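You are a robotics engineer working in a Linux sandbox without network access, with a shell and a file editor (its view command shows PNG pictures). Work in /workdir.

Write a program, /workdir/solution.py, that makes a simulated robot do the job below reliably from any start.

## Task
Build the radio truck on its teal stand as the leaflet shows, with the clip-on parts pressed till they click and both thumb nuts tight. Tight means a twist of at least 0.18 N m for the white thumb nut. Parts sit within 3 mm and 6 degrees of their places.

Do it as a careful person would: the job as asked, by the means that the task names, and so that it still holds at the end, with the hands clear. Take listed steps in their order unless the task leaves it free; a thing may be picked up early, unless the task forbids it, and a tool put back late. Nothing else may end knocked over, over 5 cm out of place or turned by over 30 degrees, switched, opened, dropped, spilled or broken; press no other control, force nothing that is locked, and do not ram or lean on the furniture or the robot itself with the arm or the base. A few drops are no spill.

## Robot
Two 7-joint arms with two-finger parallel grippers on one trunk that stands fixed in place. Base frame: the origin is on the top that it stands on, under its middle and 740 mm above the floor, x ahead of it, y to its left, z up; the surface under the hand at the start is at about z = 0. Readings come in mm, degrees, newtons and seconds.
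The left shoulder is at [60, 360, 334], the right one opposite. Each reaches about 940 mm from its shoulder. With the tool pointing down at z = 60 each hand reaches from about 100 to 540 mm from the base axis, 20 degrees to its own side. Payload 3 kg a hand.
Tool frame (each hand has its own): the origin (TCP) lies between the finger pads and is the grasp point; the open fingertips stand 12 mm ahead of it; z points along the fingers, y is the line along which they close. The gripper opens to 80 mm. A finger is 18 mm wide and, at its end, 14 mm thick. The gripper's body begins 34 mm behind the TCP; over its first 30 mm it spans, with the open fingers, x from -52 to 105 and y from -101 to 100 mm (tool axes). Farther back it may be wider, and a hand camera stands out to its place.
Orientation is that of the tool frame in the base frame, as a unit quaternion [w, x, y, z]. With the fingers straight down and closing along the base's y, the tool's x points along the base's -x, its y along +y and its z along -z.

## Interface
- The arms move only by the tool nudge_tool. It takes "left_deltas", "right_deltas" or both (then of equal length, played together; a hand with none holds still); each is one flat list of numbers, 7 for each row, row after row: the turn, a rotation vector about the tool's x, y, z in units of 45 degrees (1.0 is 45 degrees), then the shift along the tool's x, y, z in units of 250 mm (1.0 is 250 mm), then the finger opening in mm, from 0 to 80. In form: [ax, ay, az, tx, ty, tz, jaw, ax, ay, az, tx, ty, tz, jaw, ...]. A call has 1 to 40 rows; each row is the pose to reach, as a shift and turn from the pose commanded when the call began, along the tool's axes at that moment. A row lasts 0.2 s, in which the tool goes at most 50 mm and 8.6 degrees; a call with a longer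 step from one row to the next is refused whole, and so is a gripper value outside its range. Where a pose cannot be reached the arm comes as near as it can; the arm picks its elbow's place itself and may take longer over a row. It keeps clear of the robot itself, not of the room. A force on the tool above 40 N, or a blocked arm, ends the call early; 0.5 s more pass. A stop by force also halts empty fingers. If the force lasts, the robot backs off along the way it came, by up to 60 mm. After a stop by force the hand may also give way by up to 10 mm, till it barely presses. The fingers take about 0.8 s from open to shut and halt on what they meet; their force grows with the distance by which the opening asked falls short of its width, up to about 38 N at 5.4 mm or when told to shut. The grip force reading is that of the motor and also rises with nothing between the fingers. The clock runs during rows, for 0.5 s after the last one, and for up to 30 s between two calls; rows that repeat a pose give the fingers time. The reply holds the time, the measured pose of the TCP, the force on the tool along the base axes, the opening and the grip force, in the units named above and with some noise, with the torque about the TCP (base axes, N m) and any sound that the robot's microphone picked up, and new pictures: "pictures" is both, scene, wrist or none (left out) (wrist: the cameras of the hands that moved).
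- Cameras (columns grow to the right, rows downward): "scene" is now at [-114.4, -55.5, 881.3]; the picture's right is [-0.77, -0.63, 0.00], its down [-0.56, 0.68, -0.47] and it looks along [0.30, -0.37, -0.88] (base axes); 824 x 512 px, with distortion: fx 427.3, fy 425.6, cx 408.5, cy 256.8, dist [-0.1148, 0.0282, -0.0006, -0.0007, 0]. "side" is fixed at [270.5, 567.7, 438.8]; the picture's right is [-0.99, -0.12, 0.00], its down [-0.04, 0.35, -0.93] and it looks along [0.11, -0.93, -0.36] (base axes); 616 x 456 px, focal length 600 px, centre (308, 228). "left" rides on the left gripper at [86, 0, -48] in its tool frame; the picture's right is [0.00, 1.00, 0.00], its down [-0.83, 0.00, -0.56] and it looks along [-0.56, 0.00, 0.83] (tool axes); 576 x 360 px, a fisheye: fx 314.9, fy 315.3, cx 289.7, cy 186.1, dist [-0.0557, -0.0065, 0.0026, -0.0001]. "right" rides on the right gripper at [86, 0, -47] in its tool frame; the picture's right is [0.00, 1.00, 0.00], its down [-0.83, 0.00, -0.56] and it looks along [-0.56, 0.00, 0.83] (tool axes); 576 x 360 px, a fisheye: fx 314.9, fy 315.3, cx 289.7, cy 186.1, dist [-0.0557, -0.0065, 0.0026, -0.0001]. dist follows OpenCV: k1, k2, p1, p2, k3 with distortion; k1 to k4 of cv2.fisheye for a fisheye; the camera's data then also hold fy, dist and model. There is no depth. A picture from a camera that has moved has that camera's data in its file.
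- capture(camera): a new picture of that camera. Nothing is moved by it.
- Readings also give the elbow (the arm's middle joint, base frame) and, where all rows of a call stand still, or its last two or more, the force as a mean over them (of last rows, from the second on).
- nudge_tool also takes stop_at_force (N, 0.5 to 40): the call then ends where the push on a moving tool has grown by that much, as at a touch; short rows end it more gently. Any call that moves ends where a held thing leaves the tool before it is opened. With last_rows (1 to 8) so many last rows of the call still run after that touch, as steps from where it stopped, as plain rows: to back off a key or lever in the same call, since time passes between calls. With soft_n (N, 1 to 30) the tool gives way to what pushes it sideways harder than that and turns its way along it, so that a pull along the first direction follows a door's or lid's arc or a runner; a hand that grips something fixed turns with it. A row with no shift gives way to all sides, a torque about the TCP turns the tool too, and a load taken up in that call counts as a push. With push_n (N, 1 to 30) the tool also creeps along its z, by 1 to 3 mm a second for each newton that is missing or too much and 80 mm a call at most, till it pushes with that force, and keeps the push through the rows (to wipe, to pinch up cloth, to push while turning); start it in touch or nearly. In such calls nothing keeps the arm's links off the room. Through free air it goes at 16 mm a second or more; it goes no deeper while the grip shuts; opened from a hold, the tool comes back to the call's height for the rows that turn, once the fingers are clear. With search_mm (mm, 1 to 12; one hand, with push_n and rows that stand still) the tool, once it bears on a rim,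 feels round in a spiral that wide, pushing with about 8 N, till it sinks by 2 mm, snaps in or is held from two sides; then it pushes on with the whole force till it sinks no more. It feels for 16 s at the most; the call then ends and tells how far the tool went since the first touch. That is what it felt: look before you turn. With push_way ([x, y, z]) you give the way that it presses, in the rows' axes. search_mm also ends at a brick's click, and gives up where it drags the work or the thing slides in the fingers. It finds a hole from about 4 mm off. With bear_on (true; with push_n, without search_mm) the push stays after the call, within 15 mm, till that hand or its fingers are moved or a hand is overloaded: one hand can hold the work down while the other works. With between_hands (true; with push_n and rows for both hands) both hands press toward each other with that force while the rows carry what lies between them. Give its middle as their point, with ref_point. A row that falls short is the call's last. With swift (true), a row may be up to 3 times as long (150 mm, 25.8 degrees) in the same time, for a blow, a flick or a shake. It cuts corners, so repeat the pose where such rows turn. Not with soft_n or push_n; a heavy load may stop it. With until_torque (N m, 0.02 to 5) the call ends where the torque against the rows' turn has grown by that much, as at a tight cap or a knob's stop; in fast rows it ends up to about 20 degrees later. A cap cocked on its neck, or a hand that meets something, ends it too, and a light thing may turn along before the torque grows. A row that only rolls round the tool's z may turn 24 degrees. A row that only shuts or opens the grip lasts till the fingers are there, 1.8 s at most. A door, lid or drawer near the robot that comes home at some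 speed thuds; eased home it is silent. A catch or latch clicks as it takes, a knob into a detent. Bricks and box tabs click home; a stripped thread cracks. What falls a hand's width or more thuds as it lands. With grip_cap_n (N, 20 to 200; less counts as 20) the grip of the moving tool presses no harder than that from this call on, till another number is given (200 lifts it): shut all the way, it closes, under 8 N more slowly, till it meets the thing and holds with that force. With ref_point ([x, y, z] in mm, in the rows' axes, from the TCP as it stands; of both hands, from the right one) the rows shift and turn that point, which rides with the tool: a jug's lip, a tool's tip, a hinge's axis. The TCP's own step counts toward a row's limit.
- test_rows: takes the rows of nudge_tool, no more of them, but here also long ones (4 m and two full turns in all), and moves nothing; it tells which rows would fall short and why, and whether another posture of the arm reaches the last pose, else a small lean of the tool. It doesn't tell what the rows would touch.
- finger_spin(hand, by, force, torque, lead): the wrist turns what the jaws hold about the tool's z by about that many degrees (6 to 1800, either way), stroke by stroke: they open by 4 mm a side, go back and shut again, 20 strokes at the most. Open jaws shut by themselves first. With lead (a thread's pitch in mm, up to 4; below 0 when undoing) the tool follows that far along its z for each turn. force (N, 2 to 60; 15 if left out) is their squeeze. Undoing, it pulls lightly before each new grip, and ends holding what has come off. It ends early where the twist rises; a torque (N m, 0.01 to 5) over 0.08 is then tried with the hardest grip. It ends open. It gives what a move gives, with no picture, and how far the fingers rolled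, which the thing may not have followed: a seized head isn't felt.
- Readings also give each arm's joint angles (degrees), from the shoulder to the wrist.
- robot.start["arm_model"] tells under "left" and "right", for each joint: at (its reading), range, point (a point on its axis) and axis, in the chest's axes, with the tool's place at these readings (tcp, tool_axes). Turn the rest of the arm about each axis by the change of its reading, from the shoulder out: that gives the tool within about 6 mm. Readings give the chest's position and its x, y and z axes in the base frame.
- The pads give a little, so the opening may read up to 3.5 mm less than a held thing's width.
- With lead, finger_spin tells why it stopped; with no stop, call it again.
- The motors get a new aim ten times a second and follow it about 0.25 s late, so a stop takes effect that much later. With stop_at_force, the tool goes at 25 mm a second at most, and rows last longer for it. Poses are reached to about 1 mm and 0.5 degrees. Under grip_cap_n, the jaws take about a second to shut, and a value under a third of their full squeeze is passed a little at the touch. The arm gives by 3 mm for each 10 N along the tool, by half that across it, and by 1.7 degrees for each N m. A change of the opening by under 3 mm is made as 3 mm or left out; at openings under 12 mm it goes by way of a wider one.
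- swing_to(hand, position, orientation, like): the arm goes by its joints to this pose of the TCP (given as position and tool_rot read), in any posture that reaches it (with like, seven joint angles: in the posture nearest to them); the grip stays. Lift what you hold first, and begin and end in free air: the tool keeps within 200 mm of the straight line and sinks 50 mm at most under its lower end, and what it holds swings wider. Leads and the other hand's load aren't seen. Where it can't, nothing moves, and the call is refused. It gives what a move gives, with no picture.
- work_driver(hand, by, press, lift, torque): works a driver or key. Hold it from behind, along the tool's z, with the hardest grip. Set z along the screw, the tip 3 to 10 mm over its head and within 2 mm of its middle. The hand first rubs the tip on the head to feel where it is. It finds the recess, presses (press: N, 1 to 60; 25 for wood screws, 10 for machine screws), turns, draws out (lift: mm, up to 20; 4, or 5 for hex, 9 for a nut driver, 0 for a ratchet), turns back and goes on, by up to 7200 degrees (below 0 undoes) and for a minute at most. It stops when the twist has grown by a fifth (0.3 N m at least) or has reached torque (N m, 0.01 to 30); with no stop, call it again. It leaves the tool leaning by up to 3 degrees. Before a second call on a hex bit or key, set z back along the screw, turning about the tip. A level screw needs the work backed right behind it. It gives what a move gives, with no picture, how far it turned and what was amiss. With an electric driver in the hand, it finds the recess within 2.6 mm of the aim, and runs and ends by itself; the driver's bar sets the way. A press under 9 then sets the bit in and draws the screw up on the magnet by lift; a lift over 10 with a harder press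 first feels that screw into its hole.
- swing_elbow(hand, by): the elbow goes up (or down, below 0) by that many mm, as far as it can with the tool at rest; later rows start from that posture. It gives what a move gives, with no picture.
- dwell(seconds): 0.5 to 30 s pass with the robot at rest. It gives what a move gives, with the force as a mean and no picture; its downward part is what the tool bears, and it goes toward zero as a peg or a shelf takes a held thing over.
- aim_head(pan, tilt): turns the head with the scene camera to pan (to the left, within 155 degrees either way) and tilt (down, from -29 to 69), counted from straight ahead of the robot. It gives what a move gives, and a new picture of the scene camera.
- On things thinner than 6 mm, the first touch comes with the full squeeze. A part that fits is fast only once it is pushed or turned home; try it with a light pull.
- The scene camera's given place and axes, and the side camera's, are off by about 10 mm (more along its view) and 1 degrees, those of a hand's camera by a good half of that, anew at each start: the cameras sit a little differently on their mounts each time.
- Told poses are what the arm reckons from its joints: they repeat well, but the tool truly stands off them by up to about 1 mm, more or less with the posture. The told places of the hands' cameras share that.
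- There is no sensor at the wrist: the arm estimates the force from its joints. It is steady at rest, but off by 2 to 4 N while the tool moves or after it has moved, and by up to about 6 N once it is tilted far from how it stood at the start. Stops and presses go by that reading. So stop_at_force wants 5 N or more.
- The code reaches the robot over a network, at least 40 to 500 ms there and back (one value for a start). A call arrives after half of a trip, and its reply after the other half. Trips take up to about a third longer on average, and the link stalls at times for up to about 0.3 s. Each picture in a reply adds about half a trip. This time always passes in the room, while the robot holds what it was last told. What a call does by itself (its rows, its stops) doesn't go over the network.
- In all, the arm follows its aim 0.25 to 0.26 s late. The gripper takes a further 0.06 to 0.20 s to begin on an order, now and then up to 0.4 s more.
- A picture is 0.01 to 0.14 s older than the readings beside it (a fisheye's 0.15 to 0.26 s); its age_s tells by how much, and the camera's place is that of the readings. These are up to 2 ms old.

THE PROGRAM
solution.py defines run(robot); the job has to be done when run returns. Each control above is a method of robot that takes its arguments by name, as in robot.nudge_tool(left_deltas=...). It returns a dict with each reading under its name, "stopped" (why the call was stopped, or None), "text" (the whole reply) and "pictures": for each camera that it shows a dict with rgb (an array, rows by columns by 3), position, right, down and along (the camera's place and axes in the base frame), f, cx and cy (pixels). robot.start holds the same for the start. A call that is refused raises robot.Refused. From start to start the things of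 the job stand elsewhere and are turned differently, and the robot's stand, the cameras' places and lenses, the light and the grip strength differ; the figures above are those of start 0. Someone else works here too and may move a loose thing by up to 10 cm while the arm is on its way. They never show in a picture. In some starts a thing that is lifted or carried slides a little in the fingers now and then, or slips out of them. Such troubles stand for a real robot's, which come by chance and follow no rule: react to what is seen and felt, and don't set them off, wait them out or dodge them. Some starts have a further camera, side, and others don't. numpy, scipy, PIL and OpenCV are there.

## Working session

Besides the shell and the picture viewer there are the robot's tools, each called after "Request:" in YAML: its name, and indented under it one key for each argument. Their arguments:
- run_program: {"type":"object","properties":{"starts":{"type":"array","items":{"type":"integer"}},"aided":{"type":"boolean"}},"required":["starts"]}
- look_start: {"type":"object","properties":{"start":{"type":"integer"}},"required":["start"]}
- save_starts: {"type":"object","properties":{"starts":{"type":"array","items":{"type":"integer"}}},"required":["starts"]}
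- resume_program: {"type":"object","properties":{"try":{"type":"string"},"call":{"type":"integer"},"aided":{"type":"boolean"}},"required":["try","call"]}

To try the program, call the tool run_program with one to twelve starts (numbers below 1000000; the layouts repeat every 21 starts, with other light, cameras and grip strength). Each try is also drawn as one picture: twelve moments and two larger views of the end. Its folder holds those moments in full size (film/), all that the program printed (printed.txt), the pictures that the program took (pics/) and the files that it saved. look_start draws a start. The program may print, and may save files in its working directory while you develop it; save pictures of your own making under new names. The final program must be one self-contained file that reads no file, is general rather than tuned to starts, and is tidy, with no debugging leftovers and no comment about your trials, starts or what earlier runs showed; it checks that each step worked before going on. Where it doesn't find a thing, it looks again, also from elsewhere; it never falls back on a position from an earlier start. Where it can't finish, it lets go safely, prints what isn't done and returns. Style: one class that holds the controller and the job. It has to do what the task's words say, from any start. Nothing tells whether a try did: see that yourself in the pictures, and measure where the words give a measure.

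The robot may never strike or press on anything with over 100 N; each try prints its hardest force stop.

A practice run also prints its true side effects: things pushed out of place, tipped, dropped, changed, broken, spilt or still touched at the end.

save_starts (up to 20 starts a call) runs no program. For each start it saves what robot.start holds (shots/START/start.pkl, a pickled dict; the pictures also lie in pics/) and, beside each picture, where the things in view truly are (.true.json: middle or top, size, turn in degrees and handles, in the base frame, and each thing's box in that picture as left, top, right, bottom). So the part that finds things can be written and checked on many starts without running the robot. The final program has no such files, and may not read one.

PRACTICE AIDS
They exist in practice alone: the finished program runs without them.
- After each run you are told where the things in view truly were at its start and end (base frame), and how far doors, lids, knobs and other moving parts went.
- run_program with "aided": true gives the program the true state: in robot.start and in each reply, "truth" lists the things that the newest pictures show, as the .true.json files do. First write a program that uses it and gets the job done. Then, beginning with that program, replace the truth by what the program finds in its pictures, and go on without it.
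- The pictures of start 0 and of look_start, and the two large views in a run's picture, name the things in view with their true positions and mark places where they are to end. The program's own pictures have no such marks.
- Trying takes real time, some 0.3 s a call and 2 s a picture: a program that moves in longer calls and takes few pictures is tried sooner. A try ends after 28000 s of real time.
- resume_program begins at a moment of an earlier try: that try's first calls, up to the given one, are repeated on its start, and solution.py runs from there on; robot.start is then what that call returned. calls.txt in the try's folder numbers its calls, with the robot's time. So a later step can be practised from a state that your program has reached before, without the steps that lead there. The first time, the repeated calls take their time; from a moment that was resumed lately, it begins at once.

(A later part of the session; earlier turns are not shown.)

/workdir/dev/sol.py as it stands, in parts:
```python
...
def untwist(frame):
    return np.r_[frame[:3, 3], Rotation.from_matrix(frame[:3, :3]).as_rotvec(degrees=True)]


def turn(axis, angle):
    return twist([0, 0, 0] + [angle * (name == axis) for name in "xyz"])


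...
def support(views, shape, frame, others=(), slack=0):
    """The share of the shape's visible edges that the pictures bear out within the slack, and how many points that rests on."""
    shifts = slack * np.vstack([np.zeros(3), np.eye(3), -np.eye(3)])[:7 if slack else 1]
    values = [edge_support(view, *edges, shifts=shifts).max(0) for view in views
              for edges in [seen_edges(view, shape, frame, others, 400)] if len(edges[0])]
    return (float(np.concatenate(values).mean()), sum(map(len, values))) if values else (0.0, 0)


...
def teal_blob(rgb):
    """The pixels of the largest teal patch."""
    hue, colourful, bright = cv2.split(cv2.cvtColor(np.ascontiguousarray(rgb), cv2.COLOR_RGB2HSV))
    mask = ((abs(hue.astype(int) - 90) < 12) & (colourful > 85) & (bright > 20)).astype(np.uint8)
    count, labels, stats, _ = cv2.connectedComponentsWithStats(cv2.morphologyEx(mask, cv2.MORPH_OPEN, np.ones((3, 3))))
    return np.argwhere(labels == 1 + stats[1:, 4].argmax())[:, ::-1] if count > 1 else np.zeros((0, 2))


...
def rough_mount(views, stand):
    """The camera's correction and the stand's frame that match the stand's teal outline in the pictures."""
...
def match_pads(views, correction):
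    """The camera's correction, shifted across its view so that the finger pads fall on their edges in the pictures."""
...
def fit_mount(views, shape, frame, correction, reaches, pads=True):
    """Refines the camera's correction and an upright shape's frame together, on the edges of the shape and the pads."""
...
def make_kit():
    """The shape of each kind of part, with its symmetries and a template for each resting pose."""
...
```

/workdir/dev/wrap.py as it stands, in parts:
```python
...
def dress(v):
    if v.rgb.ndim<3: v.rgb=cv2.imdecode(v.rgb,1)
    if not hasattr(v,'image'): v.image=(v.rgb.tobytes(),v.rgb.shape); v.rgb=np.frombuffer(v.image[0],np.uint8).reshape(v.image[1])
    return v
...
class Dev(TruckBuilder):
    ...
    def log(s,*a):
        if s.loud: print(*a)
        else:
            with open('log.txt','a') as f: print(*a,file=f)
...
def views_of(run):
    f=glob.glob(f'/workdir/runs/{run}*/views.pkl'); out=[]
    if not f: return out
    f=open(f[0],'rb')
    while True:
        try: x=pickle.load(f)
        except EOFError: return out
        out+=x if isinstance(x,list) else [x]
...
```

```bash
cd /workdir; cat src/55_find.py; cat src/70_handle.py
```

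```text
    # ------------------------------------------------------------ keeping track of the parts

    def open_table(self, chart, border):
        points = np.dstack([chart.grid, np.full(chart.seen.shape, 5)])
        free = depths(self.easel, points.reshape(-1, 3)).min(1).reshape(chart.seen.shape) > 0
        return free & (points[..., 1] > self.wall - 10) & (points[..., 1] < border)

    def listed(self, places, kind, frame):
        """Whether this place of a part is among the (kind, frame) pairs."""
        shape = self.kit[kind]
        return any(each == kind and norm(apply(place - frame, shape.middle)) < 4
                   and min(apart(place, turned)[1] for turned in frame @ shape.symmetries) < 15 for each, place in places)

    def doubt(self, kind, frame, earlier):
        """How much speaks against a find: it reaches into the leaflet, has been looked for there in vain, has another side up
        than before, or the earlier pictures show it there already although no such part lay there."""
        shape = self.kit[kind]
        middle = apply(frame, shape.middle)
        if (depths(self.easel, apply(frame, shape.skin[::3])).min(1) < -4).mean() > 0.15:
            return 1
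        if self.listed(self.phantoms, kind, frame):
            return 0.5
        ups = [part.frame[2, :3] for part in self.parts if part.kind == kind and part.state == "lost" and part.frame is not None]
        turned = 0.12 * all(((frame @ shape.symmetries)[:, 2, :3] @ up).max() < 0.9 for up in ups) - 0.04 if ups else 0
        if any(each is shape and norm(apply(place, shape.middle) - middle) < 25 for each, place in self.first_places):
            return turned
        return turned + max(0, support(best_views(earlier, middle, 4), shape, frame, self.first_places)[0] - 0.12) * 2

    def assign(self, chart, views, border, tumbled, earlier=()):
        """Gives the lost parts the places at which the chart shows them."""
        kinds, allowed = [part.kind for part in self.parts if part.state == "lost"], self.open_table(chart, border)
        for kind, frame in find_parts(chart, views, self.kit, kinds, self.things(), allowed, tumbled,
                                      lambda kind, frame: self.doubt(kind, frame, earlier)):
            part = next(part for part in self.parts if part.kind == kind and part.state == "lost")
            if tumbled:
                self.note("found", kind, merit_of(views, part.shape, frame, self.things()), apply(frame, part.shape.middle), frame[2, :3])
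            part.frame, part.state = frame, "loose"
            part.views = best_views(views, apply(frame, part.shape.middle), 5)
        self.sort_axles()

    def sort_axles(self):
        """Swaps the axles' places if the gear is seen on the one taken for the plain one."""
        geared, plain = axles = [part for part in self.parts if part.kind in AXLES]
        if geared.state == plain.state == "loose":
            frames = [right_way(axle.views, geared.shape, axle.frame, self.things(axle)) for axle in axles]
            gears = [mark_support(axle.views, geared.shape, frame, self.things(axle)) for axle, frame in zip(axles, frames)]
            self.note("gears", gears)
            if gears[1] > gears[0] + 0.2:
                plain.frame, geared.frame = frames
                plain.views, geared.views = geared.views, plain.views

    def take_stock(self):
        """Finds the wall, the leaflets and the parts."""
        views = self.look_round()
        x, y = self.stand.frame[:2, 3]
        chart = make_map(views, (-30, y - 620), (x + 340, y + 470))
        self.set_room(find_wall(chart, y - 450) or self.wall, find_easels(chart, x + 150) or [(x + 170, -1500, 1500)], self.border)
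        for step, (kind, carrier, place) in enumerate(STEPS):
            carrier = next(part for part in self.parts + [self.stand] if part.kind == carrier)
            self.parts.append(Record(kind=kind, shape=self.kit[kind], carrier=carrier, seat=shift(*place), step=step,
                                     state="lost", home=False, frame=None, tries=0, vouched=False))
        self.assign(chart, views, self.border - 15, False)
        self.first_views, self.first_places = views, self.things()

    def seek(self, part):
        """Looks for a lost part round where it was last seen, then all over the table. Tells whether it was found."""
        if part.frame is not None and part.carrier.state == "fitted" and apart(part.frame, self.seat_frame(part))[0] < 90:
            self.inspect(part, [])
        whole = np.array([-30, self.wall - 60]), np.array([self.stand.frame[0, 3] + 340, self.border + 220])
        areas = [(*whole, 340), (*whole, 260)]
        if part.frame is not None:
            middle = apply(part.frame, part.shape.middle)[:2]
            areas.insert(0, (middle - 125 - part.shape.radius, middle + 125 + part.shape.radius, 250))
        for low, high, distance in areas:
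            if part.state != "lost":
                break
            cells, views = self.table_cells(low, high), []
            wanted = np.full(len(cells), 3.5)
            for arm in self.by_reach((low + high) / 2):
                if np.maximum(wanted, 0).sum() > 0.3 * len(cells):
                    views += self.survey(arm, cells, wanted, distance)
            self.review(views)
            self.assign(make_map(views, low, high, self.truck()), views, self.border + 220, True,
                        self.first_views if distance != 260 and part.frame is not None else ())
            self.note("seek", part.kind, len(views), [each.kind for each in self.parts if each.state == "lost"])
            if part.state == "loose" and part.kind in STUBBY:
                part.views = self.look_closely(part) or part.views
                part.frame = best_pose(part.views, part.shape, part.frame, self.things(part))
                self.note("pose", len(part.views), apply(part.frame, part.shape.middle), part.frame[2, :3])
        if part.state == "lost":
            self.phantoms = [(kind, frame) for kind, frame in self.phantoms if kind != part.kind]
        return part.state != "lost"

    def review(self, views):
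        """Counts those loose parts as lost that the pictures should show and do not."""
        for part in self.parts:
            near = part.state == "loose" and best_views(views, apply(part.frame, part.shape.middle), 4)
            if near and support(near, part.shape, part.frame, self.things(part))[1] > 60:
                merit = merit_of(near, part.shape, settle(near, part.shape, part.frame, self.things(part)), self.things(part))
                if merit < 0.5:
                    self.note("review", part.kind, merit)
                if merit < 0.28:
                    part.state = "lost"

    def check_place(self, part, views):
        """Refits a loose part to new pictures. Tells whether it still lies about where it was thought to; else it is lost.

        A single picture has to show it well if it was just put there, and counts for nothing against a place found twice."""
        others, single = self.things(part), len(views) == 1
        least = (0.5 if single and not part.views else 0.4) - 0.1 * bool(part.shape.gleam)
        if support(views, part.shape, part.frame, others)[1] < 15:
            return True
        frame = pin_down(views, part.shape, part.frame, others, 6, 0.04)
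        merit = merit_of(views, part.shape, frame, others)
        if merit_of(part.views, part.shape, frame, others) > merit_of(part.views, part.shape, part.frame, others) - 0.25:
            views = part.views[-6:] + views
            frame = pin_down(views, part.shape, frame, others, 1.5, 0.02)
        self.note("place", part.kind, merit, untwist(inv(part.frame) @ frame), len(views))
        if merit < least and not (single and self.listed(self.missed, part.kind, part.frame)):
            part.state = "lost"
            (self.missed if single else self.phantoms).append((part.kind, part.frame))
            return False
        frame = right_way(views, part.shape, frame, others, part.frame[2, :3])
        part.frame, part.views = min(frame @ part.shape.symmetries, key=lambda each: apart(each, part.frame)[1]), views
        return True

    def check_grip(self, arm, knocked=False):
        """Takes a picture, and follows the held part if it has slid in the fingers, by its weight or by a knock."""
        part, view = arm.load, self.look(arm)
        slide = track(view, part.marks, 30 if knocked else 5, self.truck())
        if not np.allclose(slide, np.eye(4)):
            self.note("SLID", untwist(slide)[[0, 2, 4]])
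        part.grip = part.grip @ inv(slide)
        part.marks = imprint(view, part.shape, view.tool @ inv(part.grip), self.truck())
        view.blockers.append((part.shape, view.tool @ inv(part.grip)))
        return view

    def locate(self, part, views):
        """The frame of the part's carrier as the pictures show it and all that is clipped to it, and how sure that is."""
        carrier = part.carrier
        group = [carrier] + [each for each in self.parts if each.home and each.carrier is carrier and each.kind in CLIPPED]
        members = [(each.shape, each.seat if each is not carrier else np.eye(4)) for each in group]
        frame, sure = pin_group(views, members, shift(*np.mean([view.offset for view in views], 0)) @ carrier.frame, self.things(*group))
        self.note("carrier", untwist(inv(carrier.frame) @ frame), sure, support(views, carrier.shape, frame, self.things(carrier))[1])
        return frame, sure

    def sight(self, part, arm, views):
        """The seat to aim at: its place from the pictures, its height as known. None if the truck seems to be gone.

        Also follows the truck's play on the stand's pins, and the arm's own offset."""
        carrier, (frame, sure) = part.carrier, self.locate(part, views)
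        if sure > 0.3:
            arm.offset = (arm.offset + (frame - carrier.frame)[:3, 3] * [1, 1, 0]) / 2
        if sure > 0.3 and carrier.kind in ("chassis", "body"):
            turning = self.stand.frame @ turn("z", 0.3 * untwist(inv(carrier.frame) @ frame)[5]) @ inv(self.stand.frame)
            for each in self.parts:
                each.frame = turning @ each.frame if each.state == "fitted" else each.frame
        share, count = support(views, carrier.shape, frame, self.things(carrier))
        if max(share, sure) < 0.17 and count > 200 and part.step and not part.vouched:
            self.suspect = part
            return None
        return shift(z=self.seat_frame(part)[2, 3] - (frame @ part.seat)[2, 3]) @ frame @ part.seat

    def check_truck(self):
        """Looks whether the truck still stands as it should. If not, its chassis is to be fitted again, with what is clipped to it."""
        chassis, part, self.suspect = self.parts[0], self.suspect, None
        self.inspect(chassis, [])
        part.vouched = chassis.home
        for each in self.parts[1:] if not chassis.home else ():
            if each.state == "fitted":
                each.home = each.home and each.kind in CLIPPED
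                each.state = "riding" if each.home else "lost"

    def tipped(self, part, seat, view):
        """Whether the picture shows the truck tipped over the stand's edge toward the held part's seat."""
        correction, scores = seat @ inv(self.seat_frame(part)), []
        view.blockers.append((part.shape, view.tool @ inv(part.grip)))
        angles = np.array([angle for angle in np.arange(-7.5, 8, 0.5) if angle * part.seat[0, 3] >= 0])
        for angle in angles:
            edge = self.stand.frame @ shift(42 * np.sign(angle), 0, 33)
            truck = [(shape, correction @ edge @ turn("y", angle) @ inv(edge) @ frame) for shape, frame in self.truck()]
            scores.append(sum(np.prod(support([view], *member, truck[:index] + truck[index + 1:], 0.4))
                              for index, member in enumerate(truck)))
        self.note("tipped", np.round(scores[::2]).astype(int).tolist())
        return np.max(scores, where=abs(angles) > 1.7, initial=0) > 1.2 * np.max(scores, where=abs(angles) < 1.2, initial=0) + 10

    def inspect(self, part, views):
        """Makes sure that a part is on its seat, from more sides if these pictures leave doubt.

        If it is not, it counts as loose where it is seen, or as lost; if the truck is not seen either, that is to be checked."""
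        others, slack, sure = self.things(part), 8 if part.kind == "nut" else 5.5 if part.kind in CLIPPED else 3.5, 1
        for closely in (False, True):
            views = self.look_closely(part) if closely else views
            if not views:
                continue
            place, sure = self.locate(part, views)
            seat = place @ part.seat
            frame, merit = find_near(views, part.shape, seat, others)
            play = np.clip(untwist(inv(seat) @ frame), -1.5, 1.5) * [1, 1, 0, 0, 0, 1] * (part.kind != "battery")
            out = depths(part.shape, apply(inv(seat @ twist(play)) @ frame, part.shape.corners)).min(1).max()
            self.note("inspect", part.kind, out, merit, untwist(inv(seat) @ frame))
            if out < slack and merit > (0.3 if closely else 0.4):
                part.frame, part.state = self.seat_frame(part), "fitted"
                part.home = part.home or part.kind not in CLIPPED + ("nut",)
                return
            if closely and merit <= 0.45 and part.kind in UNSTEADY:
                toppled = find_toppled(views, part.shape, seat, others)
                frame, merit = toppled if toppled[1] > 0.45 else (frame, merit)
                self.note("toppled", untwist(inv(seat) @ toppled[0]), toppled[1])
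            part.frame, part.state, part.views = frame, "loose" if merit > 0.45 else "lost", views
        part.home = False
        if sure < 0.12 and part.step and not part.vouched:
            self.suspect = part

    # ------------------------------------------------------------ taking and leaving parts

    def still_fits(self, part, plan, goal):
        """Whether the planned way down still serves if it leads to this goal."""
        change = max(np.divide(apart(plan.pick.goal, goal), (4, 12)))
        relief = make_relief(self.things(part), self.fixtures, goal[None, :2, 3], plan.pick.slant)
        return change < 1 or (change < 3 and np.isfinite(room_costs(relief, goal, plan.width, [(plan.gap, 1, 0)])[0]))

    def take(self, part, plan):
        """Looks at the part again, grips it as planned and lifts it. Tells whether it hangs in the hand."""
        arm, opening = plan.arm, plan.width + 2 * plan.gap
        part.frame = plan.start
        if not self.hover(arm, plan.pick):
            return False
        arm.jaw = opening
        for height, options in ((40, {}), (0, {"stop_at_force": 12})):
            view = self.look(arm)
            framed = in_picture(view, project(view, apply(part.frame, part.shape.middle[None])), 30).all()
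            if (framed or not height) and not self.check_place(part, [view]):
                return False
            goal = part.frame @ plan.hold
            if not self.still_fits(part, plan, goal):
                self.note("replan", apart(plan.pick.goal, goal))
                return False
            if not self.glide(arm, shift(*height * arm.slant, height) @ goal, rest=2, **options):
                return self.shun(arm, plan.pick)
        width = self.set_jaw(arm, 0)
        miss = untwist(inv(goal) @ self.tool(arm))
        self.note("shut", width, plan.width, self.state[arm.name + "_grasp_force"], miss)
        if not -2 < plan.width - width < (24 if part.kind in AXLES else 4):
            self.set_jaw(arm, opening)
            part.views = []
            if width < 2:
                part.state = "lost"
                self.phantoms.append((part.kind, part.frame))
            else:
                self.check_place(part, self.look_closely(part))
            return self.shun(arm, plan.pick)
        part.grip, part.width = plan.hold @ twist(miss * [1, 0, 1, 0, 1, 0]), plan.width
        part.state, part.home, part.squeezed, arm.load = "held", False, width, part
        part.gripped = self.look(arm)
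        part.marks = imprint(part.gripped, part.shape, arm.aim @ inv(part.grip), self.truck())
        plan.pick.goal = self.draw_out(arm) @ goal
        plan.start = plan.pick.goal @ inv(plan.hold)
        self.retreat(arm)
        return True

    def draw_out(self, arm):
        """If the part just gripped lies on the table under the truck, draws it out by the shortest way. Gives that shift."""
        part, spot = arm.load, arm.aim[None, :2, 3]
        points = apply(inv(part.grip), thinned_points(part.shape.skin, 4))
        steps = np.array([shift(x, y, 2) for x in range(-72, 73, 6) for y in range(-72, 73, 6)])
        if apply(arm.aim, points)[:, 2].min() < 10:
            spots, finger = np.vstack([spot - part.shape.radius, spot + part.shape.radius]), FINGER + [0, part.width / 2, 0]
            under = headroom(make_relief(self.truck(), self.easel, spots), steps @ arm.aim, points, 3) < -1
            if under[len(steps) // 2]:
                points = np.vstack([points, finger, finger * [1, -1, 1]])
                hemmed = headroom(make_relief(self.things(), self.fixtures, spots), steps @ arm.aim, points, 3) < -1
                step = steps[np.argmin(norm(steps[:, :2, 3], axis=1) + 200 * under + 30 * hemmed)]
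                self.note("draw out", step[:2, 3])
                self.glide(arm, shift(z=2) @ arm.aim)
                self.glide(arm, shift(*step[:2, 3]) @ arm.aim, pace=8, stop_at_force=12)
        return shift(*arm.aim[:2, 3] - spot[0])

    def let_go(self, arm, slack, state, frame):
        part, arm.load = arm.load, None
        part.frame, part.state, part.views = frame, state, []
        for opening in np.r_[np.arange(self.state[arm.name + "_gripper_width"] + 6, part.width + 1, 4), part.width + 2 * slack]:
            self.set_jaw(arm, opening)
        if state == "fitted":
            self.step_clear(arm, part)
        self.retreat(arm)

    def step_clear(self, arm, part):
        """Slides the open fingers along the part just let go and opens them further, if that takes them away from
        what else is near; even a light rub would lift the truck with them."""
        lengths, widths, here = np.array([[0], [2], [-2], [4], [-4]]), arm.jaw + np.array([0, 6]), part.frame @ part.grip
        steps = np.array([[shift(*length * unit(np.cross(here[:3, 1], [0, 0, 1])))] * 2 for length in lengths])
        costs = abs(lengths) / 6 + [0, -0.2 if arm.jaw < min(part.width + 6, 74) else np.inf]
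        for things, margins in ((self.things(part), (4, 3, 2, 1, 0)), (self.things(), (0,))):
            relief = make_relief(things, self.fixtures, here[None, :2, 3])
            costs = costs + room_costs(relief, steps @ here, widths, [(0, margin, -margin) for margin in margins])[0]
        step, wider = np.unravel_index(costs.argmin(), costs.shape)
        self.note("clear", lengths[step, 0], wider, costs.ravel())
        if step:
            self.glide(arm, steps[step, 0] @ arm.aim, pace=2)
        if wider:
            self.set_jaw(arm, widths[1])

    def set_down(self, arm, goal):
        """Lowers the held part till it bears on the table, at the goal at the latest. Tells whether the arm reaches so far."""
        self.glide(arm, shift(*25 * arm.slant, 25) @ goal, stop_at_force=20)
        self.glide(arm, shift(z=-0.5) @ goal, rest=2, stop_at_force=9)
        return bool(self.state["stopped"]) or self.tool(arm)[2, 3] < goal[2, 3] + 6

    def put_back(self, plan):
        """Returns the held part to where it was taken from or, if no way leads there, puts it down."""
        arm = plan.arm
        self.note("put back")
        if any(self.hover(arm, plan.pick) for _ in range(3)):
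            return self.let_go(arm, plan.gap, "loose" if self.set_down(arm, plan.pick.goal) else "lost", plan.start)
        return self.put_down(arm)

    def put_down(self, arm):
        """Leaves the held part on whatever lies under the hand."""
        frame, arm.top = arm.aim @ inv(arm.load.grip), arm.aim[2, 3]
        self.glide(arm, shift(z=-apply(frame, arm.load.shape.corners)[:, 2].min()) @ arm.aim, pace=10, stop_at_force=8)
        self.let_go(arm, 4, "lost", arm.aim @ inv(arm.load.grip))

    def carry(self, plan, strictly=False):
        """Brings the held part over its planned place and gives a picture from there.

        Puts it back if that fails, if it has slid far or, strictly, if it has moved in a way that can't be followed."""
        arm, part, grip = plan.arm, plan.arm.load, plan.arm.load.grip
        if self.hover(arm, plan.place):
            view = self.check_grip(arm)
            distance, angle = apart(part.grip, plan.hold)
            sagged = strictly and np.allclose(grip, part.grip) and sameness(part.gripped, view, part.shape, grip) < 0.18
            self.note("same", part.kind, sameness(part.gripped, view, part.shape, grip), "SAGGED" * bool(sagged))
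            if distance < 8 and angle < 12 and not sagged and (part.kind in AXLES or abs(view.opening - part.squeezed) < 2.5):
                return view
        self.shun(arm, plan.pick)
        return self.put_back(plan)

    def drag(self, part, plan):
        """Pinches the part or rests on it, and draws it along the table. It may turn or lag, so it then counts as lost."""
        arm = plan.arm
        if self.hover(arm, plan) and self.check_place(part, [self.look(arm)]) and self.reach_down(plan, plan.goal):
            self.sink(arm, shift(z=0 if plan.pinches else -4) @ plan.goal)
            start = shift(*give(arm.aim, 0 if plan.pinches else 5)) @ arm.aim
            arm.jaw = 0 if plan.pinches else arm.jaw
            self.glide(arm, start, rest=1)
            self.note("drag", part.kind, plan.step[:2, 3], self.force(arm))
            self.glide(arm, plan.step @ start, pace=5, stop_at_force=20)
            self.note("dragged", arm.aim[:3, 3] - start[:3, 3], self.force(arm))
            part.frame, part.state = shift(*(arm.aim - start)[:2, 3]) @ part.frame, "lost"
            if plan.pinches:
                self.set_jaw(arm, plan.opening)
        self.retreat(arm)

    def move(self, part, plan):
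        """Sets the part down elsewhere. One that was turned over may have toppled, so it then counts as lost."""
        if not (self.take(part, plan) and self.carry(plan)):
            return
        if self.set_down(plan.arm, plan.target @ part.grip):
            turned = plan.rest[2, :3] @ plan.start[2, :3] < 0.9
            self.let_go(plan.arm, plan.slack, "lost" if turned else "loose", plan.rest)
        else:
            self.shun(plan.arm, plan.place)
            self.put_back(plan)
```

```bash
cd /workdir; cat dev/heldfit.py; cat dev/top2.py; cat dev/off.py; cat dev/keys2.py; sed -n 250,370p src/35_detect.py
```

```text
import sys,glob,re
from wrap import *
kit=make_kit(); kind=sys.argv[1]; sh=kit[kind]
for d in sys.argv[2:]:
  for run in sorted(glob.glob(f'/workdir/runs/{d}*')):
    run=run.split('/')[-1]
    if not glob.glob(f'/workdir/runs/{run}/log.txt'): continue
    L=open(f'/workdir/runs/{run}/log.txt',errors='ignore').read().splitlines(); vs=None
    for i,l in enumerate(L):
        if f' == {kind}' not in l: continue
        blk=[]
        for x in L[i+1:]:
            if ' -- ' in x: break
            blk.append(x)
        same=[x for x in blk if ' same ' in x]; car=[x for x in blk if ' carrier ' in x]; pk=[x for x in blk if ' pecks ' in x]
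        if not same or len(car)<3: continue
        vs=vs or views_of(run); n=int(same[0].split()[0]); v=dress(min(vs,key=lambda v:abs(v.n-n)))
        T=[T for k,T,s in v.things if s=='held'][0]; oth=[(kit[k],F) for k,F,s in v.things if s=='fitted']
        v.blockers=v.blockers[:3]
        seat=[F for k,F,s in v.things if k=='chassis'][0]; T=min(T@sh.symmetries,key=lambda F:apart(F,seat)[1])
        mid=shift(*apply(T,sh.middle)); mem=[(sh,inv(mid)@T)]
        F=fit([v],mem,mid,(3,3,3,4,4,4),oth,(8,5,3,2,2,1.5))@mem[0][1]
        c=[float(re.search(r'\[(\S+)',x)[1]) for x in car[:3]]
        r=''
        if pk: h=re.search(r'\[(.*?)\]',pk[0])[1].split(); at=np.array(re.search(r'at \[(.*?)\]',pk[0])[1].split(),float); r='p%d>%s at %s fx %.1f'%(len(h),h[-1],at,c[2]+at[0])
        print(run[:3]+run[9:],untwist(inv(T)@F).round(1),'%.2f>%.2f'%(support([v],sh,T,oth)[0],support([v],sh,F,oth)[0]),c,r,'BACK'*any('put back' in x for x in blk),flush=True)
from off import *
vs,things,seat=pickle.load(open('/tmp/t160.pkl','rb')); vs=[dress(v) for v in vs]
import sys
b=offline('077_start128',int(sys.argv[1])); p=b.part('roll bar')
t=time.time(); f,m=find_toppled(vs,p.shape,seat,things); print(untwist(inv(seat)@f),m,time.time()-t)
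for k in('exhaust','bull bar'):
    s=seat@inv(p.seat)@b.part(k).seat if k=='exhaust' else seat@inv(p.seat)@shift(z=-22.6)@b.part(k).seat
    print(k,find_toppled(vs,b.kit[k],s,things[:8]+things[9:])[1])
for v in vs[:1]:
    g=pin_down([v],p.shape,f,things,6,0.04); print('single',untwist(inv(f)@g),merit_of([v],p.shape,g,things))
p.frame=b.seat_frame(p)@inv(seat)@f; p.state='loose'
for fn in(b.plan_fitting,b.plan_shift):
    t=time.time(); q=fn(p); print(q and (q.arm.name,q.cost,untwist(q.hold@inv(DOWN)),q.gap,[int(np.degrees(np.arccos(-w.goal[2,2]))) for w in(q.pick,q.place)]),time.time()-t)
from wrap import *
from fake import Fake
def offline(run,n,start=None):
    d=glob.glob(f'/workdir/runs/{run}*')[0]; b=Dev(Fake((start if start is not None else int(d.split('start')[-1]))%21)); b.load(run,n); b.loud=True
    for a in b.arms: b.robot.q[a.name]=PARK.copy()
    b.state.update(b.robot.reply()); return b
def why(b,part,targets,around=None,there=None,lean=180,tag=''):
    h=b.holds[part.kind]; starts=part.frame@part.shape.symmetries; picks,places=starts[:,None]@h.frames,targets[:40,None]@h.frames
    ex=np.where(-places[...,2,2]<np.cos(np.radians(lean)),np.inf,0)
    bd=h.costs+least_costs(h,starts,0,75)+least_costs(h,targets,0,min(lean,75)); g=np.flatnonzero(np.isfinite(bd))
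    sp=lambda F:np.vstack([F[:,:2,3]-part.shape.radius-30,F[:,:2,3]+part.shape.radius+30])
    A=make_relief(b.things(part) if around is None else around,b.fixtures,sp(starts)); B=make_relief(b.things(part) if there is None else there,b.fixtures,sp(targets))
    g=np.random.default_rng(0).permutation(g)[:max(60,2400//len(picks))]
    t,_=room_costs(A,picks[:,g],h.widths[g],TAKING); l,_=room_costs(B,places[:,g],h.widths[g],LEAVING); f=np.array([hold_fits(h,i) for i in g])
    ft,fl=np.isfinite(t).any(0)&f,np.isfinite(l).any(0)&f; s=''
    for a in b.arms:
        s+=' %s pick %d place %d'%(a.name,sum(b.approach(a,picks[:,g[i]],t[:,i],(part.shape,inv(h.frames[g[i]])),PARK) is not None for i in np.flatnonzero(ft)[:20]),sum(b.approach(a,places[:,g[i]],l[:,i],(part.shape,inv(h.frames[g[i]])),PARK) is not None for i in np.flatnonzero(fl)[:20]))
    print(tag,part.kind,part.frame[:3,3].round(),'n',len(g),'take',ft.sum(),'leave',fl.sum(),'all',(ft&fl).sum(),s,flush=True)
import sys,glob
from wrap import *
kit=make_kit(); sh=kit['stand']; R=turn('z',180); print(len(sh.edges),len(sh.key.edges))
for d in sys.argv[1:]:
  for run in sorted(glob.glob(f'/workdir/runs/{d}*')):
    run=run.split('/')[-1]; vs=views_of(run)
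    if not vs: continue
    ms=[l.split() for l in open(f'/workdir/runs/{run}/log.txt',errors='ignore') if ' mount ' in l]; out=[]; last={}
    for m in ms:
        n,h=int(m[0]),m[2]; w=[dress(v) for v in vs if v.hand==h and v.n<=n]; w=[v for v in w if len(teal_blob(v.rgb))>1500]
        c,f=find_mount(w,sh); f=f if untwist(f)[5]<0 else f@R
        out.append('%s%d all %.3f key %.2f %.2f'%(h[0],len(w),support(w,sh,f)[0]-support(w,sh,f@R)[0],support(w,sh.key,f)[0],support(w,sh.key,f@R)[0]))
    print(run,' | '.join(out),flush=True)
    strength = cv2.dilate(cv2.blur(norm(chart.edges[1:7], axis=3).max(0), (5, 5)), np.ones((17, 17)))
    busy = allowed & (chart.seen > 0.1) & ((strength > 0.18) | (norm(hues(chart.colours[3]), axis=2) > 0.3))
    busy[1::2], busy[:, 1::2] = False, False
    for shape, frame in others:
        if shape is not kit["stand"]:
            busy &= ~footprint(chart, shape, frame, 3)
            stack[:, :, RIM:-RIM, RIM:-RIM] *= ~footprint(chart, shape, frame, 1)
    for kind in sorted(kinds, key=FINDING_ORDER.index):
        shape, options = kit[kind], []
        templates = [each for each in shape.templates
                     if tumbled or each.pose[2, 2] > (-0.5 if kind in UNSTEADY else 0.99)]
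        for score, frame in proposals(chart, stack, busy, shape, templates, 6)[:10]:
            near = best_views(views, apply(frame, shape.middle), 6)
            if near and score > 0.3:
                frame = settle(near, shape, frame, others)
                if overlap(shape, frame, others) < 0.03:
                    hidden_away = support(near, shape, frame, others)[1] < 40
                    options.append((merit_of(near, shape, frame, others) + 0.6 * score - 0.3 * hidden_away - doubt(kind, frame), frame))
        merit, frame = max(options, key=lambda each: each[0], default=(0, None))
        if merit > 0.62:
            near = best_views(views, apply(frame, shape.middle), 8)
            frame = right_way(near, shape, pin_down(near, shape, frame, others, shape.radius / 6), others)
            others.append((shape, frame))
            busy &= ~footprint(chart, shape, frame, 6)
            stack[:, :, RIM:-RIM, RIM:-RIM] *= ~footprint(chart, shape, frame, 2)
            yield kind, frame


def long_lines(chart, axis, length):
    """Where the chart has a long straight edge on the table whose normal is the given axis."""
    strength = np.maximum(chart.edges[0, ..., 0] * (2 * axis - 1), 0)
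    strength = cv2.dilate(strength, np.ones((3, 1) if axis == 0 else (1, 3)))
    size = int(length / CELL) | 1
    return cv2.blur(strength, (size, 1) if axis == 0 else (1, size))


def find_wall(chart, nearest):
    """The y of the crease between the table and the wall on the right, or None."""
    ys = chart.grid[0, :, 1]
    seen = chart.seen > 0.3
    profile = (long_lines(chart, 1, 10) * seen).sum(0) / (seen.sum(0) + 60) * (ys < nearest)
    return ys[profile > 0.6 * profile.max()].max() + 3 if profile.max() > 0.25 else None


def find_easels(chart, nearest):
    """The foot's x and the span in y of each leaflet."""
    feature = np.log(chart.colours[0, ..., 0] / chart.colours[0, ..., 2])
    paper = cv2.blur(((feature > 0.07) & (feature < 0.35)).astype(np.float32), (21, 5))
    feet = (long_lines(chart, 0, 30) > 0.25) & (np.roll(paper, -5, 0) > 0.45) & (chart.grid[..., 0] > nearest)
    feet = cv2.morphologyEx(feet.astype(np.uint8), cv2.MORPH_CLOSE, np.ones((1, 41)))
    count, labels = cv2.connectedComponents(feet)
    found = []
    for label in range(1, count):
        xs, ys = chart.grid[labels == label].T
        ends = ys.min() - 4, ys.max() + (4 if ys.max() < chart.grid[0, -1, 1] - 30 else 600)
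        if np.ptp(ys) > (200 if ends[1] - ends[0] < 600 else 30):
            found.append((np.percentile(xs, 5), *ends))
    return found


def resting_poses(shape, symmetries):
    """The frames in which the shape rests on a table, with its middle over the origin; upright comes first."""
    points = shape.middle + np.mgrid[-11:12, -11:12, -11:12].reshape(3, -1).T * np.ptp(shape.corners, axis=0) / 23
    shape.centre = points[depths(shape, points).min(1) < 0].mean(0)
    planes = np.unique(ConvexHull(shape.corners).equations.round(4) + 0.0, axis=0)
    heights = -(planes[:, :3] @ shape.centre + planes[:, 3])
    feet = shape.centre + planes[:, :3] * heights[:, None]
    stable = (feet @ planes[:, :3].T + planes[:, 3]).max(1) < 0.02
    downs = []
    for down in sorted(planes[stable, :3], key=lambda way: round(way[2], 2) + abs(way[1]) / 10):
        if all((symmetries[:, :3, :3] @ down @ known).max() < 0.96 for known in downs):
            downs.append(unit(down * (abs(down) > 0.03)))
    poses = []
    for down in downs:
        axis = np.cross(down, [0, 0, -1]) if abs(down[2]) < 0.9999 else np.array([0, 1, 0])
        pose = twist(np.r_[0, 0, 0, unit(axis) * np.degrees(np.arccos(np.clip(-down[2], -1, 1)))])
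        poses.append(shift(*-apply(pose, shape.middle)[:2], -apply(pose, shape.corners)[:, 2].min()) @ pose)
    return poses


def make_template(shape, pose, dice):
    """The level edges and painted spots that a resting shape shows from above, and the turns that tell it apart."""
    eyes = [np.array([x, y, 300.0]) for x, y in ((0, 0), (150, 40), (-40, 150), (-150, -40), (40, -150))]
    points, tangents = map(np.vstack, zip(*(outline(shape, pose, eye) for eye in eyes)))
    level = dice.choice(np.flatnonzero((abs(tangents[:, 2]) < 0.6) & (points[:, 2] < LEVELS[-1] + 4)), 110)
    spots = apply(pose, shape.spots)
    shown = np.flatnonzero((sum(~hidden(shape, pose, spots, eye) for eye in eyes) >= 3) & (spots[:, 2] < LEVELS[-1] + 4))
    shown = shown[np.linspace(0, len(shown) - 1, 40).astype(int)]
    alike = (shape.symmetries[:, :3, :3] @ pose[2, :3] @ pose[2, :3] > 0.999).sum()
    span = norm(points[:, :2], axis=1).max()
    return Record(pose=pose, edges=points[level], angles=np.degrees(np.arctan2(tangents[level, 0], -tangents[level, 1])),
                  spots=spots[shown], paints=BINS + shape.paints[shown],
                  turns=np.arange(0, 360 / alike, min(15, 190 / span)))


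def make_kit():
    """The shape of each kind of part, with its symmetries and a template for each resting pose."""
    kit, dice = {}, np.random.default_rng(0)
    for kind, solids in SOLIDS.items():
        shape = kit[kind] = make_shape(solids)
        shape.symmetries, shape.gleam = SYMMETRIES[kind], make_shape(GLEAM) if kind == "exhaust" else None
        shape.look_alike, shape.marks = TELLTALES.get(kind, (np.eye(4), []))
        shape.key = key_of(shape) if kind in TELLTALES and not shape.marks else None
        inside = depths(shape, shape.skin)
        colours = shape.colours[np.where(inside < 0.01, np.arange(len(solids)), -1).argmax(1)]
        groups = [dice.permutation(np.flatnonzero(colours == paint)) for paint in PAINTS]
        groups = [group[:int(6 * len(group) ** 0.5)] for group in groups]
        shape.spots, shape.paints = shape.skin[np.concatenate(groups)], np.repeat(range(len(PAINTS)), list(map(len, groups)))
        poses = [pose for pose in resting_poses(shape, shape.symmetries) if apply(pose, shape.centre)[2] < 45]
        shape.templates = [make_template(shape, pose, dice) for pose in poses if kind != "stand"]
    for template in kit["exhaust"].templates:
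        template.spots = apply(template.pose, np.linspace((0, 0, 3), (0, 0, 40), 20))
        template.paints = np.full(20, GLINT)
    return kit


def best_views(views, point, count):
    """The nearest views that have the point well inside their picture and in plain sight."""
    shown = [view for view in views if in_picture(view, project(view, point), 12)
             and not any(hidden(*blocker, point[None], view.frame[:3, 3])[0] for blocker in view.blockers)]
    return sorted(shown, key=lambda view: norm(view.frame[:3, 3] - point))[:count]
```

```bash
cd /workdir/dev; cat > /tmp/m151.py <<'E'
import sys,glob
from wrap import *
kit=make_kit(); sh=kit['stand']
run='079_start151'; vs=views_of(run)
ms=[l.split() for l in open(f'/workdir/runs/{run}/log.txt',errors='ignore') if ' mount ' in l]
for m in ms:
    print(' '.join(m))
    n,h=int(m[0]),m[2]; w=[dress(v) for v in vs if v.hand==h and v.n<=n]; w=[v for v in w if len(teal_blob(v.rgb))>1500]
    print([ (v.n,len(teal_blob(v.rgb))) for v in w])
    c,f=rough_mount(w,sh); print('rough',untwist(c).round(1),untwist(f).round(1))
    c,f=fit_mount(w,sh,f,c,(6,4,3),pads=False); print('fit',untwist(c).round(1),untwist(f).round(1),support(w,sh,f))
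    c2=match_pads(w,c); print('pads',untwist(c2).round(1))
    for ff in (f,f@turn('z',180)):
        c3,f3=fit_mount(w,sh,ff,c2,(6,5,4,3,2,2,2,1.5)); print(' fine',untwist(c3).round(1),untwist(f3).round(1),support(w,sh,f3),support(w,sh.key,f3))
        c3,f3=fit_mount(w,sh,f3,match_pads(w,c3),(6,5,4,3,2,2,2,1.5)); print('  again',untwist(c3).round(1),untwist(f3).round(1),support(w,sh,f3),support(w,sh.key,f3))
E
PYTHONPATH=. ../py /tmp/m151.py 2>&1 | cut -c1-200; grep -a "gears\|geared" /workdir/runs/079_start163/log.txt | cut -c1-200 | head
```

```text
Traceback (most recent call last):
  File "/tmp/m151.py", line 2, in <module>
    from wrap import *
  File "/workdir/dev/wrap.py", line 2, in <module>
    from sol import *
  File "/workdir/dev/sol.py", line 6, in <module>
    import cv2
ModuleNotFoundError: No module named 'cv2'
86 gears [0.53 -0.63]
158 gears [0.53 0.00]
307 gears [0.53 0.00]
480 -- geared axle 1 767s
480 == geared axle left 0.54 [0 -44 4 13 13 -89] 8.00 4.00 [16 15]
482 place geared axle 0.78 [0.4 -0.1 0.0 0.0 -0.0 -0.2] 6
484 place geared axle 0.08 [5.3 2.8 0.0 -0.0 -0.0 -2.7] 1
519 found geared axle 0.75 [72.0 171.0 27.2] [0.0 -0.0 1.0]
519 gears [0.67 0.00]
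519 seek geared axle 14 []
```

```bash
cd /workdir; ./py dev/zoom.py 079; cat dev/zoom.py; ./py dev/heldfit.py 'bull bar' 077 079 2>&1 | cut -c1-200 | head -30
```

```text
"zoom.py RUN : the program's last close picture and the truck in the last film frame, for each try"
import sys,glob,cv2,numpy as np
ims=[]
for d in sorted(glob.glob(f'/workdir/runs/{sys.argv[1]}*')):
    im=cv2.imread(sorted(glob.glob(d+'/film/*.png'))[-1]); f=im.astype(float)+3
    red=((f[...,2]>2.0*f[...,1])&(f[...,2]>60)).astype(np.float32)
    y,x=np.unravel_index(cv2.GaussianBlur(red,(0,0),12).argmax(),red.shape)
    c=cv2.getRectSubPix(im,(150,120),(float(x),float(y)))
    c=np.clip(255*(c/np.percentile(c,99.5))**0.75,0,255).astype(np.uint8)
    c=cv2.resize(c,None,fx=3.2,fy=3.2,interpolation=cv2.INTER_CUBIC); cv2.putText(c,d.split('/')[-1],(5,20),0,0.6,(0,255,255),2); ims.append(c)
C=3 if len(ims)<=6 else 4
ims+=[ims[0]*0]*(-len(ims)%C)
cv2.imwrite('/workdir/m1.png',np.vstack([np.hstack(ims[i:i+C]) for i in range(0,len(ims),C)]))
077126 [-0.9 -0.7  0.7 -0.8 -0.5 -0. ] 0.20>0.61 [0.8, 0.6, 0.5] p2>2.06 at [0.6 2.1 0.3] fx 1.1 
077128 [-0.5 -1.7 -4.4 -2.3  0.3 -0.4] 0.29>0.66 [-0.3, -0.3, -0.6] p15>4.4 at [1.3 2.5 0. ] fx 0.7 BACK
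077128 [ 0.5  0.1  0.9  1.  -0.1 -1.3] 0.26>0.26 [-0.4, -1.0, -1.0] p1>1.59 at [-0.1 -0.3 -0.1] fx -1.1 
077129 [ 0.3 -0.6 -1.9  0.2 -1.1  0.2] 0.03>0.50 [0.2, 0.2, 0.1] p21>3.5 at [0.3 0.4 0.1] fx 0.4 BACK
077129 [-1.2 -0.7  0.1 -1.4  0.5  0.2] 0.21>0.59 [0.3, 0.5, 0.4] p21>1.3 at [2.8 2.2 0. ] fx 3.2 BACK
077129 [-0.5 -0.2  2.1 -0.8 -0.6  0.4] 0.30>0.67 [0.9, 0.9, 0.8] p1>1.93 at [-0.1 -0.  -0.2] fx 0.7 
077135 [ 0.3  1.4  3.3 -0.  -3.8 -0.2] 0.16>0.61 [0.7, 0.5, 0.4] p1>1.10 at [-0.2  0.4  0. ] fx 0.2 
077137 [-1.8  0.3 -0.1 -0.2  0.7 -0.6] 0.43>0.67 [0.1, 0.7, 0.8] p1>0.50 at [-0.3 -0.2  0.1] fx 0.5 
077140 [-4.3 -0.4 -1.3  2.4  4.6 -0.4] 0.03>0.29 [-0.1, 0.1, 0.0] p5>2.0 at [0.1 0.1 0.3] fx 0.1 BACK
077140 [ 0.5  0.6 -0.1  0.1  7.   0.7] 0.17>0.31 [-0.4, -0.6, -0.7] p1>1.52 at [0.2 0.3 0. ] fx -0.5 
079148 [ 0.5  1.1 -3.8  1.2 -6.9  0.2] 0.39>0.50 [0.1, -0.0, -0.2] p1>5.13 at [0.1 0.5 0.2] fx -0.1 
079159 [-0.3 -1.1 -0.2 -4.3 -5.5  0.5] 0.28>0.58 [-0.6, -1.0, -1.1] p3>2.5 at [ 0.3  0.6 -0.1] fx -0.8 
079160 [-0.7 -0.1  2.7 -0.3  2.2 -0.4] 0.25>0.61 [-0.0, -0.3, -0.5] p3>2.8 at [ 0.3  0.6 -0.1] fx -0.2 
079162 [-0.5 -0.4 -0.4  0.4  0.5  0.8] 0.26>0.44 [0.1, 0.1, 0.0] p4>0.5 at [ 1.3 -0.8  0. ] fx 1.3 
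079163 [-0.2 -0.4  1.2  1.6 -3.3  0. ] 0.12>0.44 [-0.1, 0.2, -0.7] p3>2.6 at [ 0.5 -0.1  0.1] fx -0.2 
```

```bash
cd /workdir/dev; cat ../py; cp /tmp/m151.py m151.py; ../py m151.py 2>&1 | cut -c1-200; grep -a "geared" /workdir/runs/079_start163/log.txt | cut -c1-200 | tail -n +4| head -20
```

```text
#!/bin/bash
export OMP_NUM_THREADS=1 OPENBLAS_NUM_THREADS=1 PYTHONPATH=$PYTHONPATH:/workdir/dev
exec python3 "$@"
21 mount left [0.9 -0.8 8.0 0.2 0.4 -0.1] [325.1 -299.7 -0.3] [0.51 2313]
[(6, 14114), (9, 12045), (12, 11719), (15, 13738), (18, 10026), (21, 11807)]
rough [-0.2 -8.8  2.  -1.6  0.8 -0.3] [ 327.2 -299.2    0.     0.     0.   -89.5]
fit [ 1.3 -1.4  7.9  0.   0.4 -0.2] [ 325.2 -299.6   -0.2   -0.    -0.   -90.1] (0.5172473788261414, 2314)
pads [ 0.8 -0.9  7.9  0.   0.4 -0.2]
 fine [ 0.9 -0.8  8.   0.2  0.4 -0.1] [ 325.1 -299.7   -0.3   -0.    -0.   -90.2] (0.5141705274581909, 2313) (0.573601484298706, 406)
  again [ 0.9 -0.8  8.   0.2  0.4 -0.1] [ 325.1 -299.7   -0.3   -0.    -0.   -90.2] (0.5142327547073364, 2313) (0.5735785961151123, 406)
 fine [ 1.  -0.8  8.   0.2  0.4 -0.1] [ 325.1 -299.7   -0.3    0.     0.    89.8] (0.4724406599998474, 2312) (0.107582688331604, 405)
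  again [ 1.  -0.8  8.   0.2  0.4 -0.1] [ 325.1 -299.7   -0.3    0.     0.    89.8] (0.4726983904838562, 2312) (0.1076151505112648, 405)
67 mount right [18.3 -3.0 -7.1 -0.7 -1.2 2.0] [324.8 -302.4 -0.1] [0.11 2355]
[(52, 12022), (55, 6123), (58, 12815), (61, 10310), (64, 8359), (67, 7095)]
rough [ 17.9   6.9 -13.5   1.5  -2.1   1.4] [ 324.2 -302.5    0.    -0.    -0.   -91.5]
fit [ 9.8  1.  -9.   0.1 -0.6  1.9] [ 324.  -301.3   -0.2   -0.    -0.   -92.1] (0.19360175728797913, 2356)
pads [16.9 -1.7 -8.9  0.1 -0.6  1.9]
 fine [18.3 -3.1 -7.  -0.7 -1.2  2. ] [ 324.8 -302.5   -0.1   -0.    -0.   -92. ] (0.11722780764102936, 2356) (-0.015255514532327652, 406)
  again [19.1 -2.4 -6.6 -0.7 -1.4  2.6] [ 325.1 -302.3    0.3   -0.    -0.   -91.6] (0.14846070110797882, 2359) (-0.01020652987062931, 407)
 fine [18.3 -3.  -7.1 -0.7 -1.2  2. ] [ 324.8 -302.4   -0.1    0.     0.    87.9] (0.11356009542942047, 2355) (-0.0437411293387413, 406)
  again [19.  -2.3 -6.6 -0.7 -1.4  2.6] [ 325.1 -302.1    0.1    0.     0.    88.5] (0.14397497475147247, 2357) (-0.05719412863254547, 406)
86 mount right [6.7 -2.2 -0.6 -0.8 0.2 0.1] [323.7 -299.7 0.6] [0.48 4715]
[(52, 12022), (55, 6123), (58, 12815), (61, 10310), (64, 8359), (67, 7095), (71, 8511), (74, 5319), (77, 4164), (80, 7252), (83, 8426), (86, 5665)]
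rough [  2.4   0.8 -17.5   0.1   1.2   1.1] [ 324.9 -300.9    0.    -0.    -0.   -91.1]
fit [ 3.7  0.5 -8.1 -0.1  1.   0.3] [ 325.  -299.9   -0.2   -0.    -0.   -90.4] (0.21342706680297852, 4715)
pads [ 3.2 -3.  -8.1 -0.1  1.   0.3]
 fine [ 4.7 -1.4  1.1 -0.8  0.5 -0. ] [ 324.3 -300.     0.1    0.     0.   -89.9] (0.5533177852630615, 4714) (0.48653584718704224, 811)
  again [ 8.1 -0.4  3.5 -0.7 -0.2  0.2] [ 324.5 -299.5    0.2   -0.    -0.   -90.1] (0.6301248669624329, 4714) (0.6559975743293762, 811)
 fine [ 4.9 -0.5  0.7 -0.6  0.5  0.1] [ 324.4 -299.9    0.3    0.     0.    89.9] (0.5231299996376038, 4713) (0.18091486394405365, 811)
  again [ 8.1 -0.4  3.5 -0.7 -0.2  0.2] [ 324.5 -299.4    0.3    0.     0.    89.9] (0.5949312448501587, 4714) (0.2779262065887451, 811)
484 place geared axle 0.08 [5.3 2.8 0.0 -0.0 -0.0 -2.7] 1
519 found geared axle 0.75 [72.0 171.0 27.2] [0.0 -0.0 1.0]
519 seek geared axle 14 []
519 -- geared axle 2 804s
519 == geared axle right 1.43 [0 -43 4 0 0 -90] 8.00 4.00 [14 14]
523 place geared axle 0.79 [-0.0 -0.0 -0.2 -0.1 0.0 0.0] 6
525 place geared axle 0.69 [-0.0 0.0 -0.0 -0.0 0.0 -0.0] 7
533 same geared axle 0.55 
549 inspect geared axle 0.23 0.75 [0.1 0.8 -0.1 -0.1 0.0 0.3]
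686 inspect geared axle 1.20 0.79 [-0.3 0.9 -1.1 -0.2 -0.1 0.6]
```

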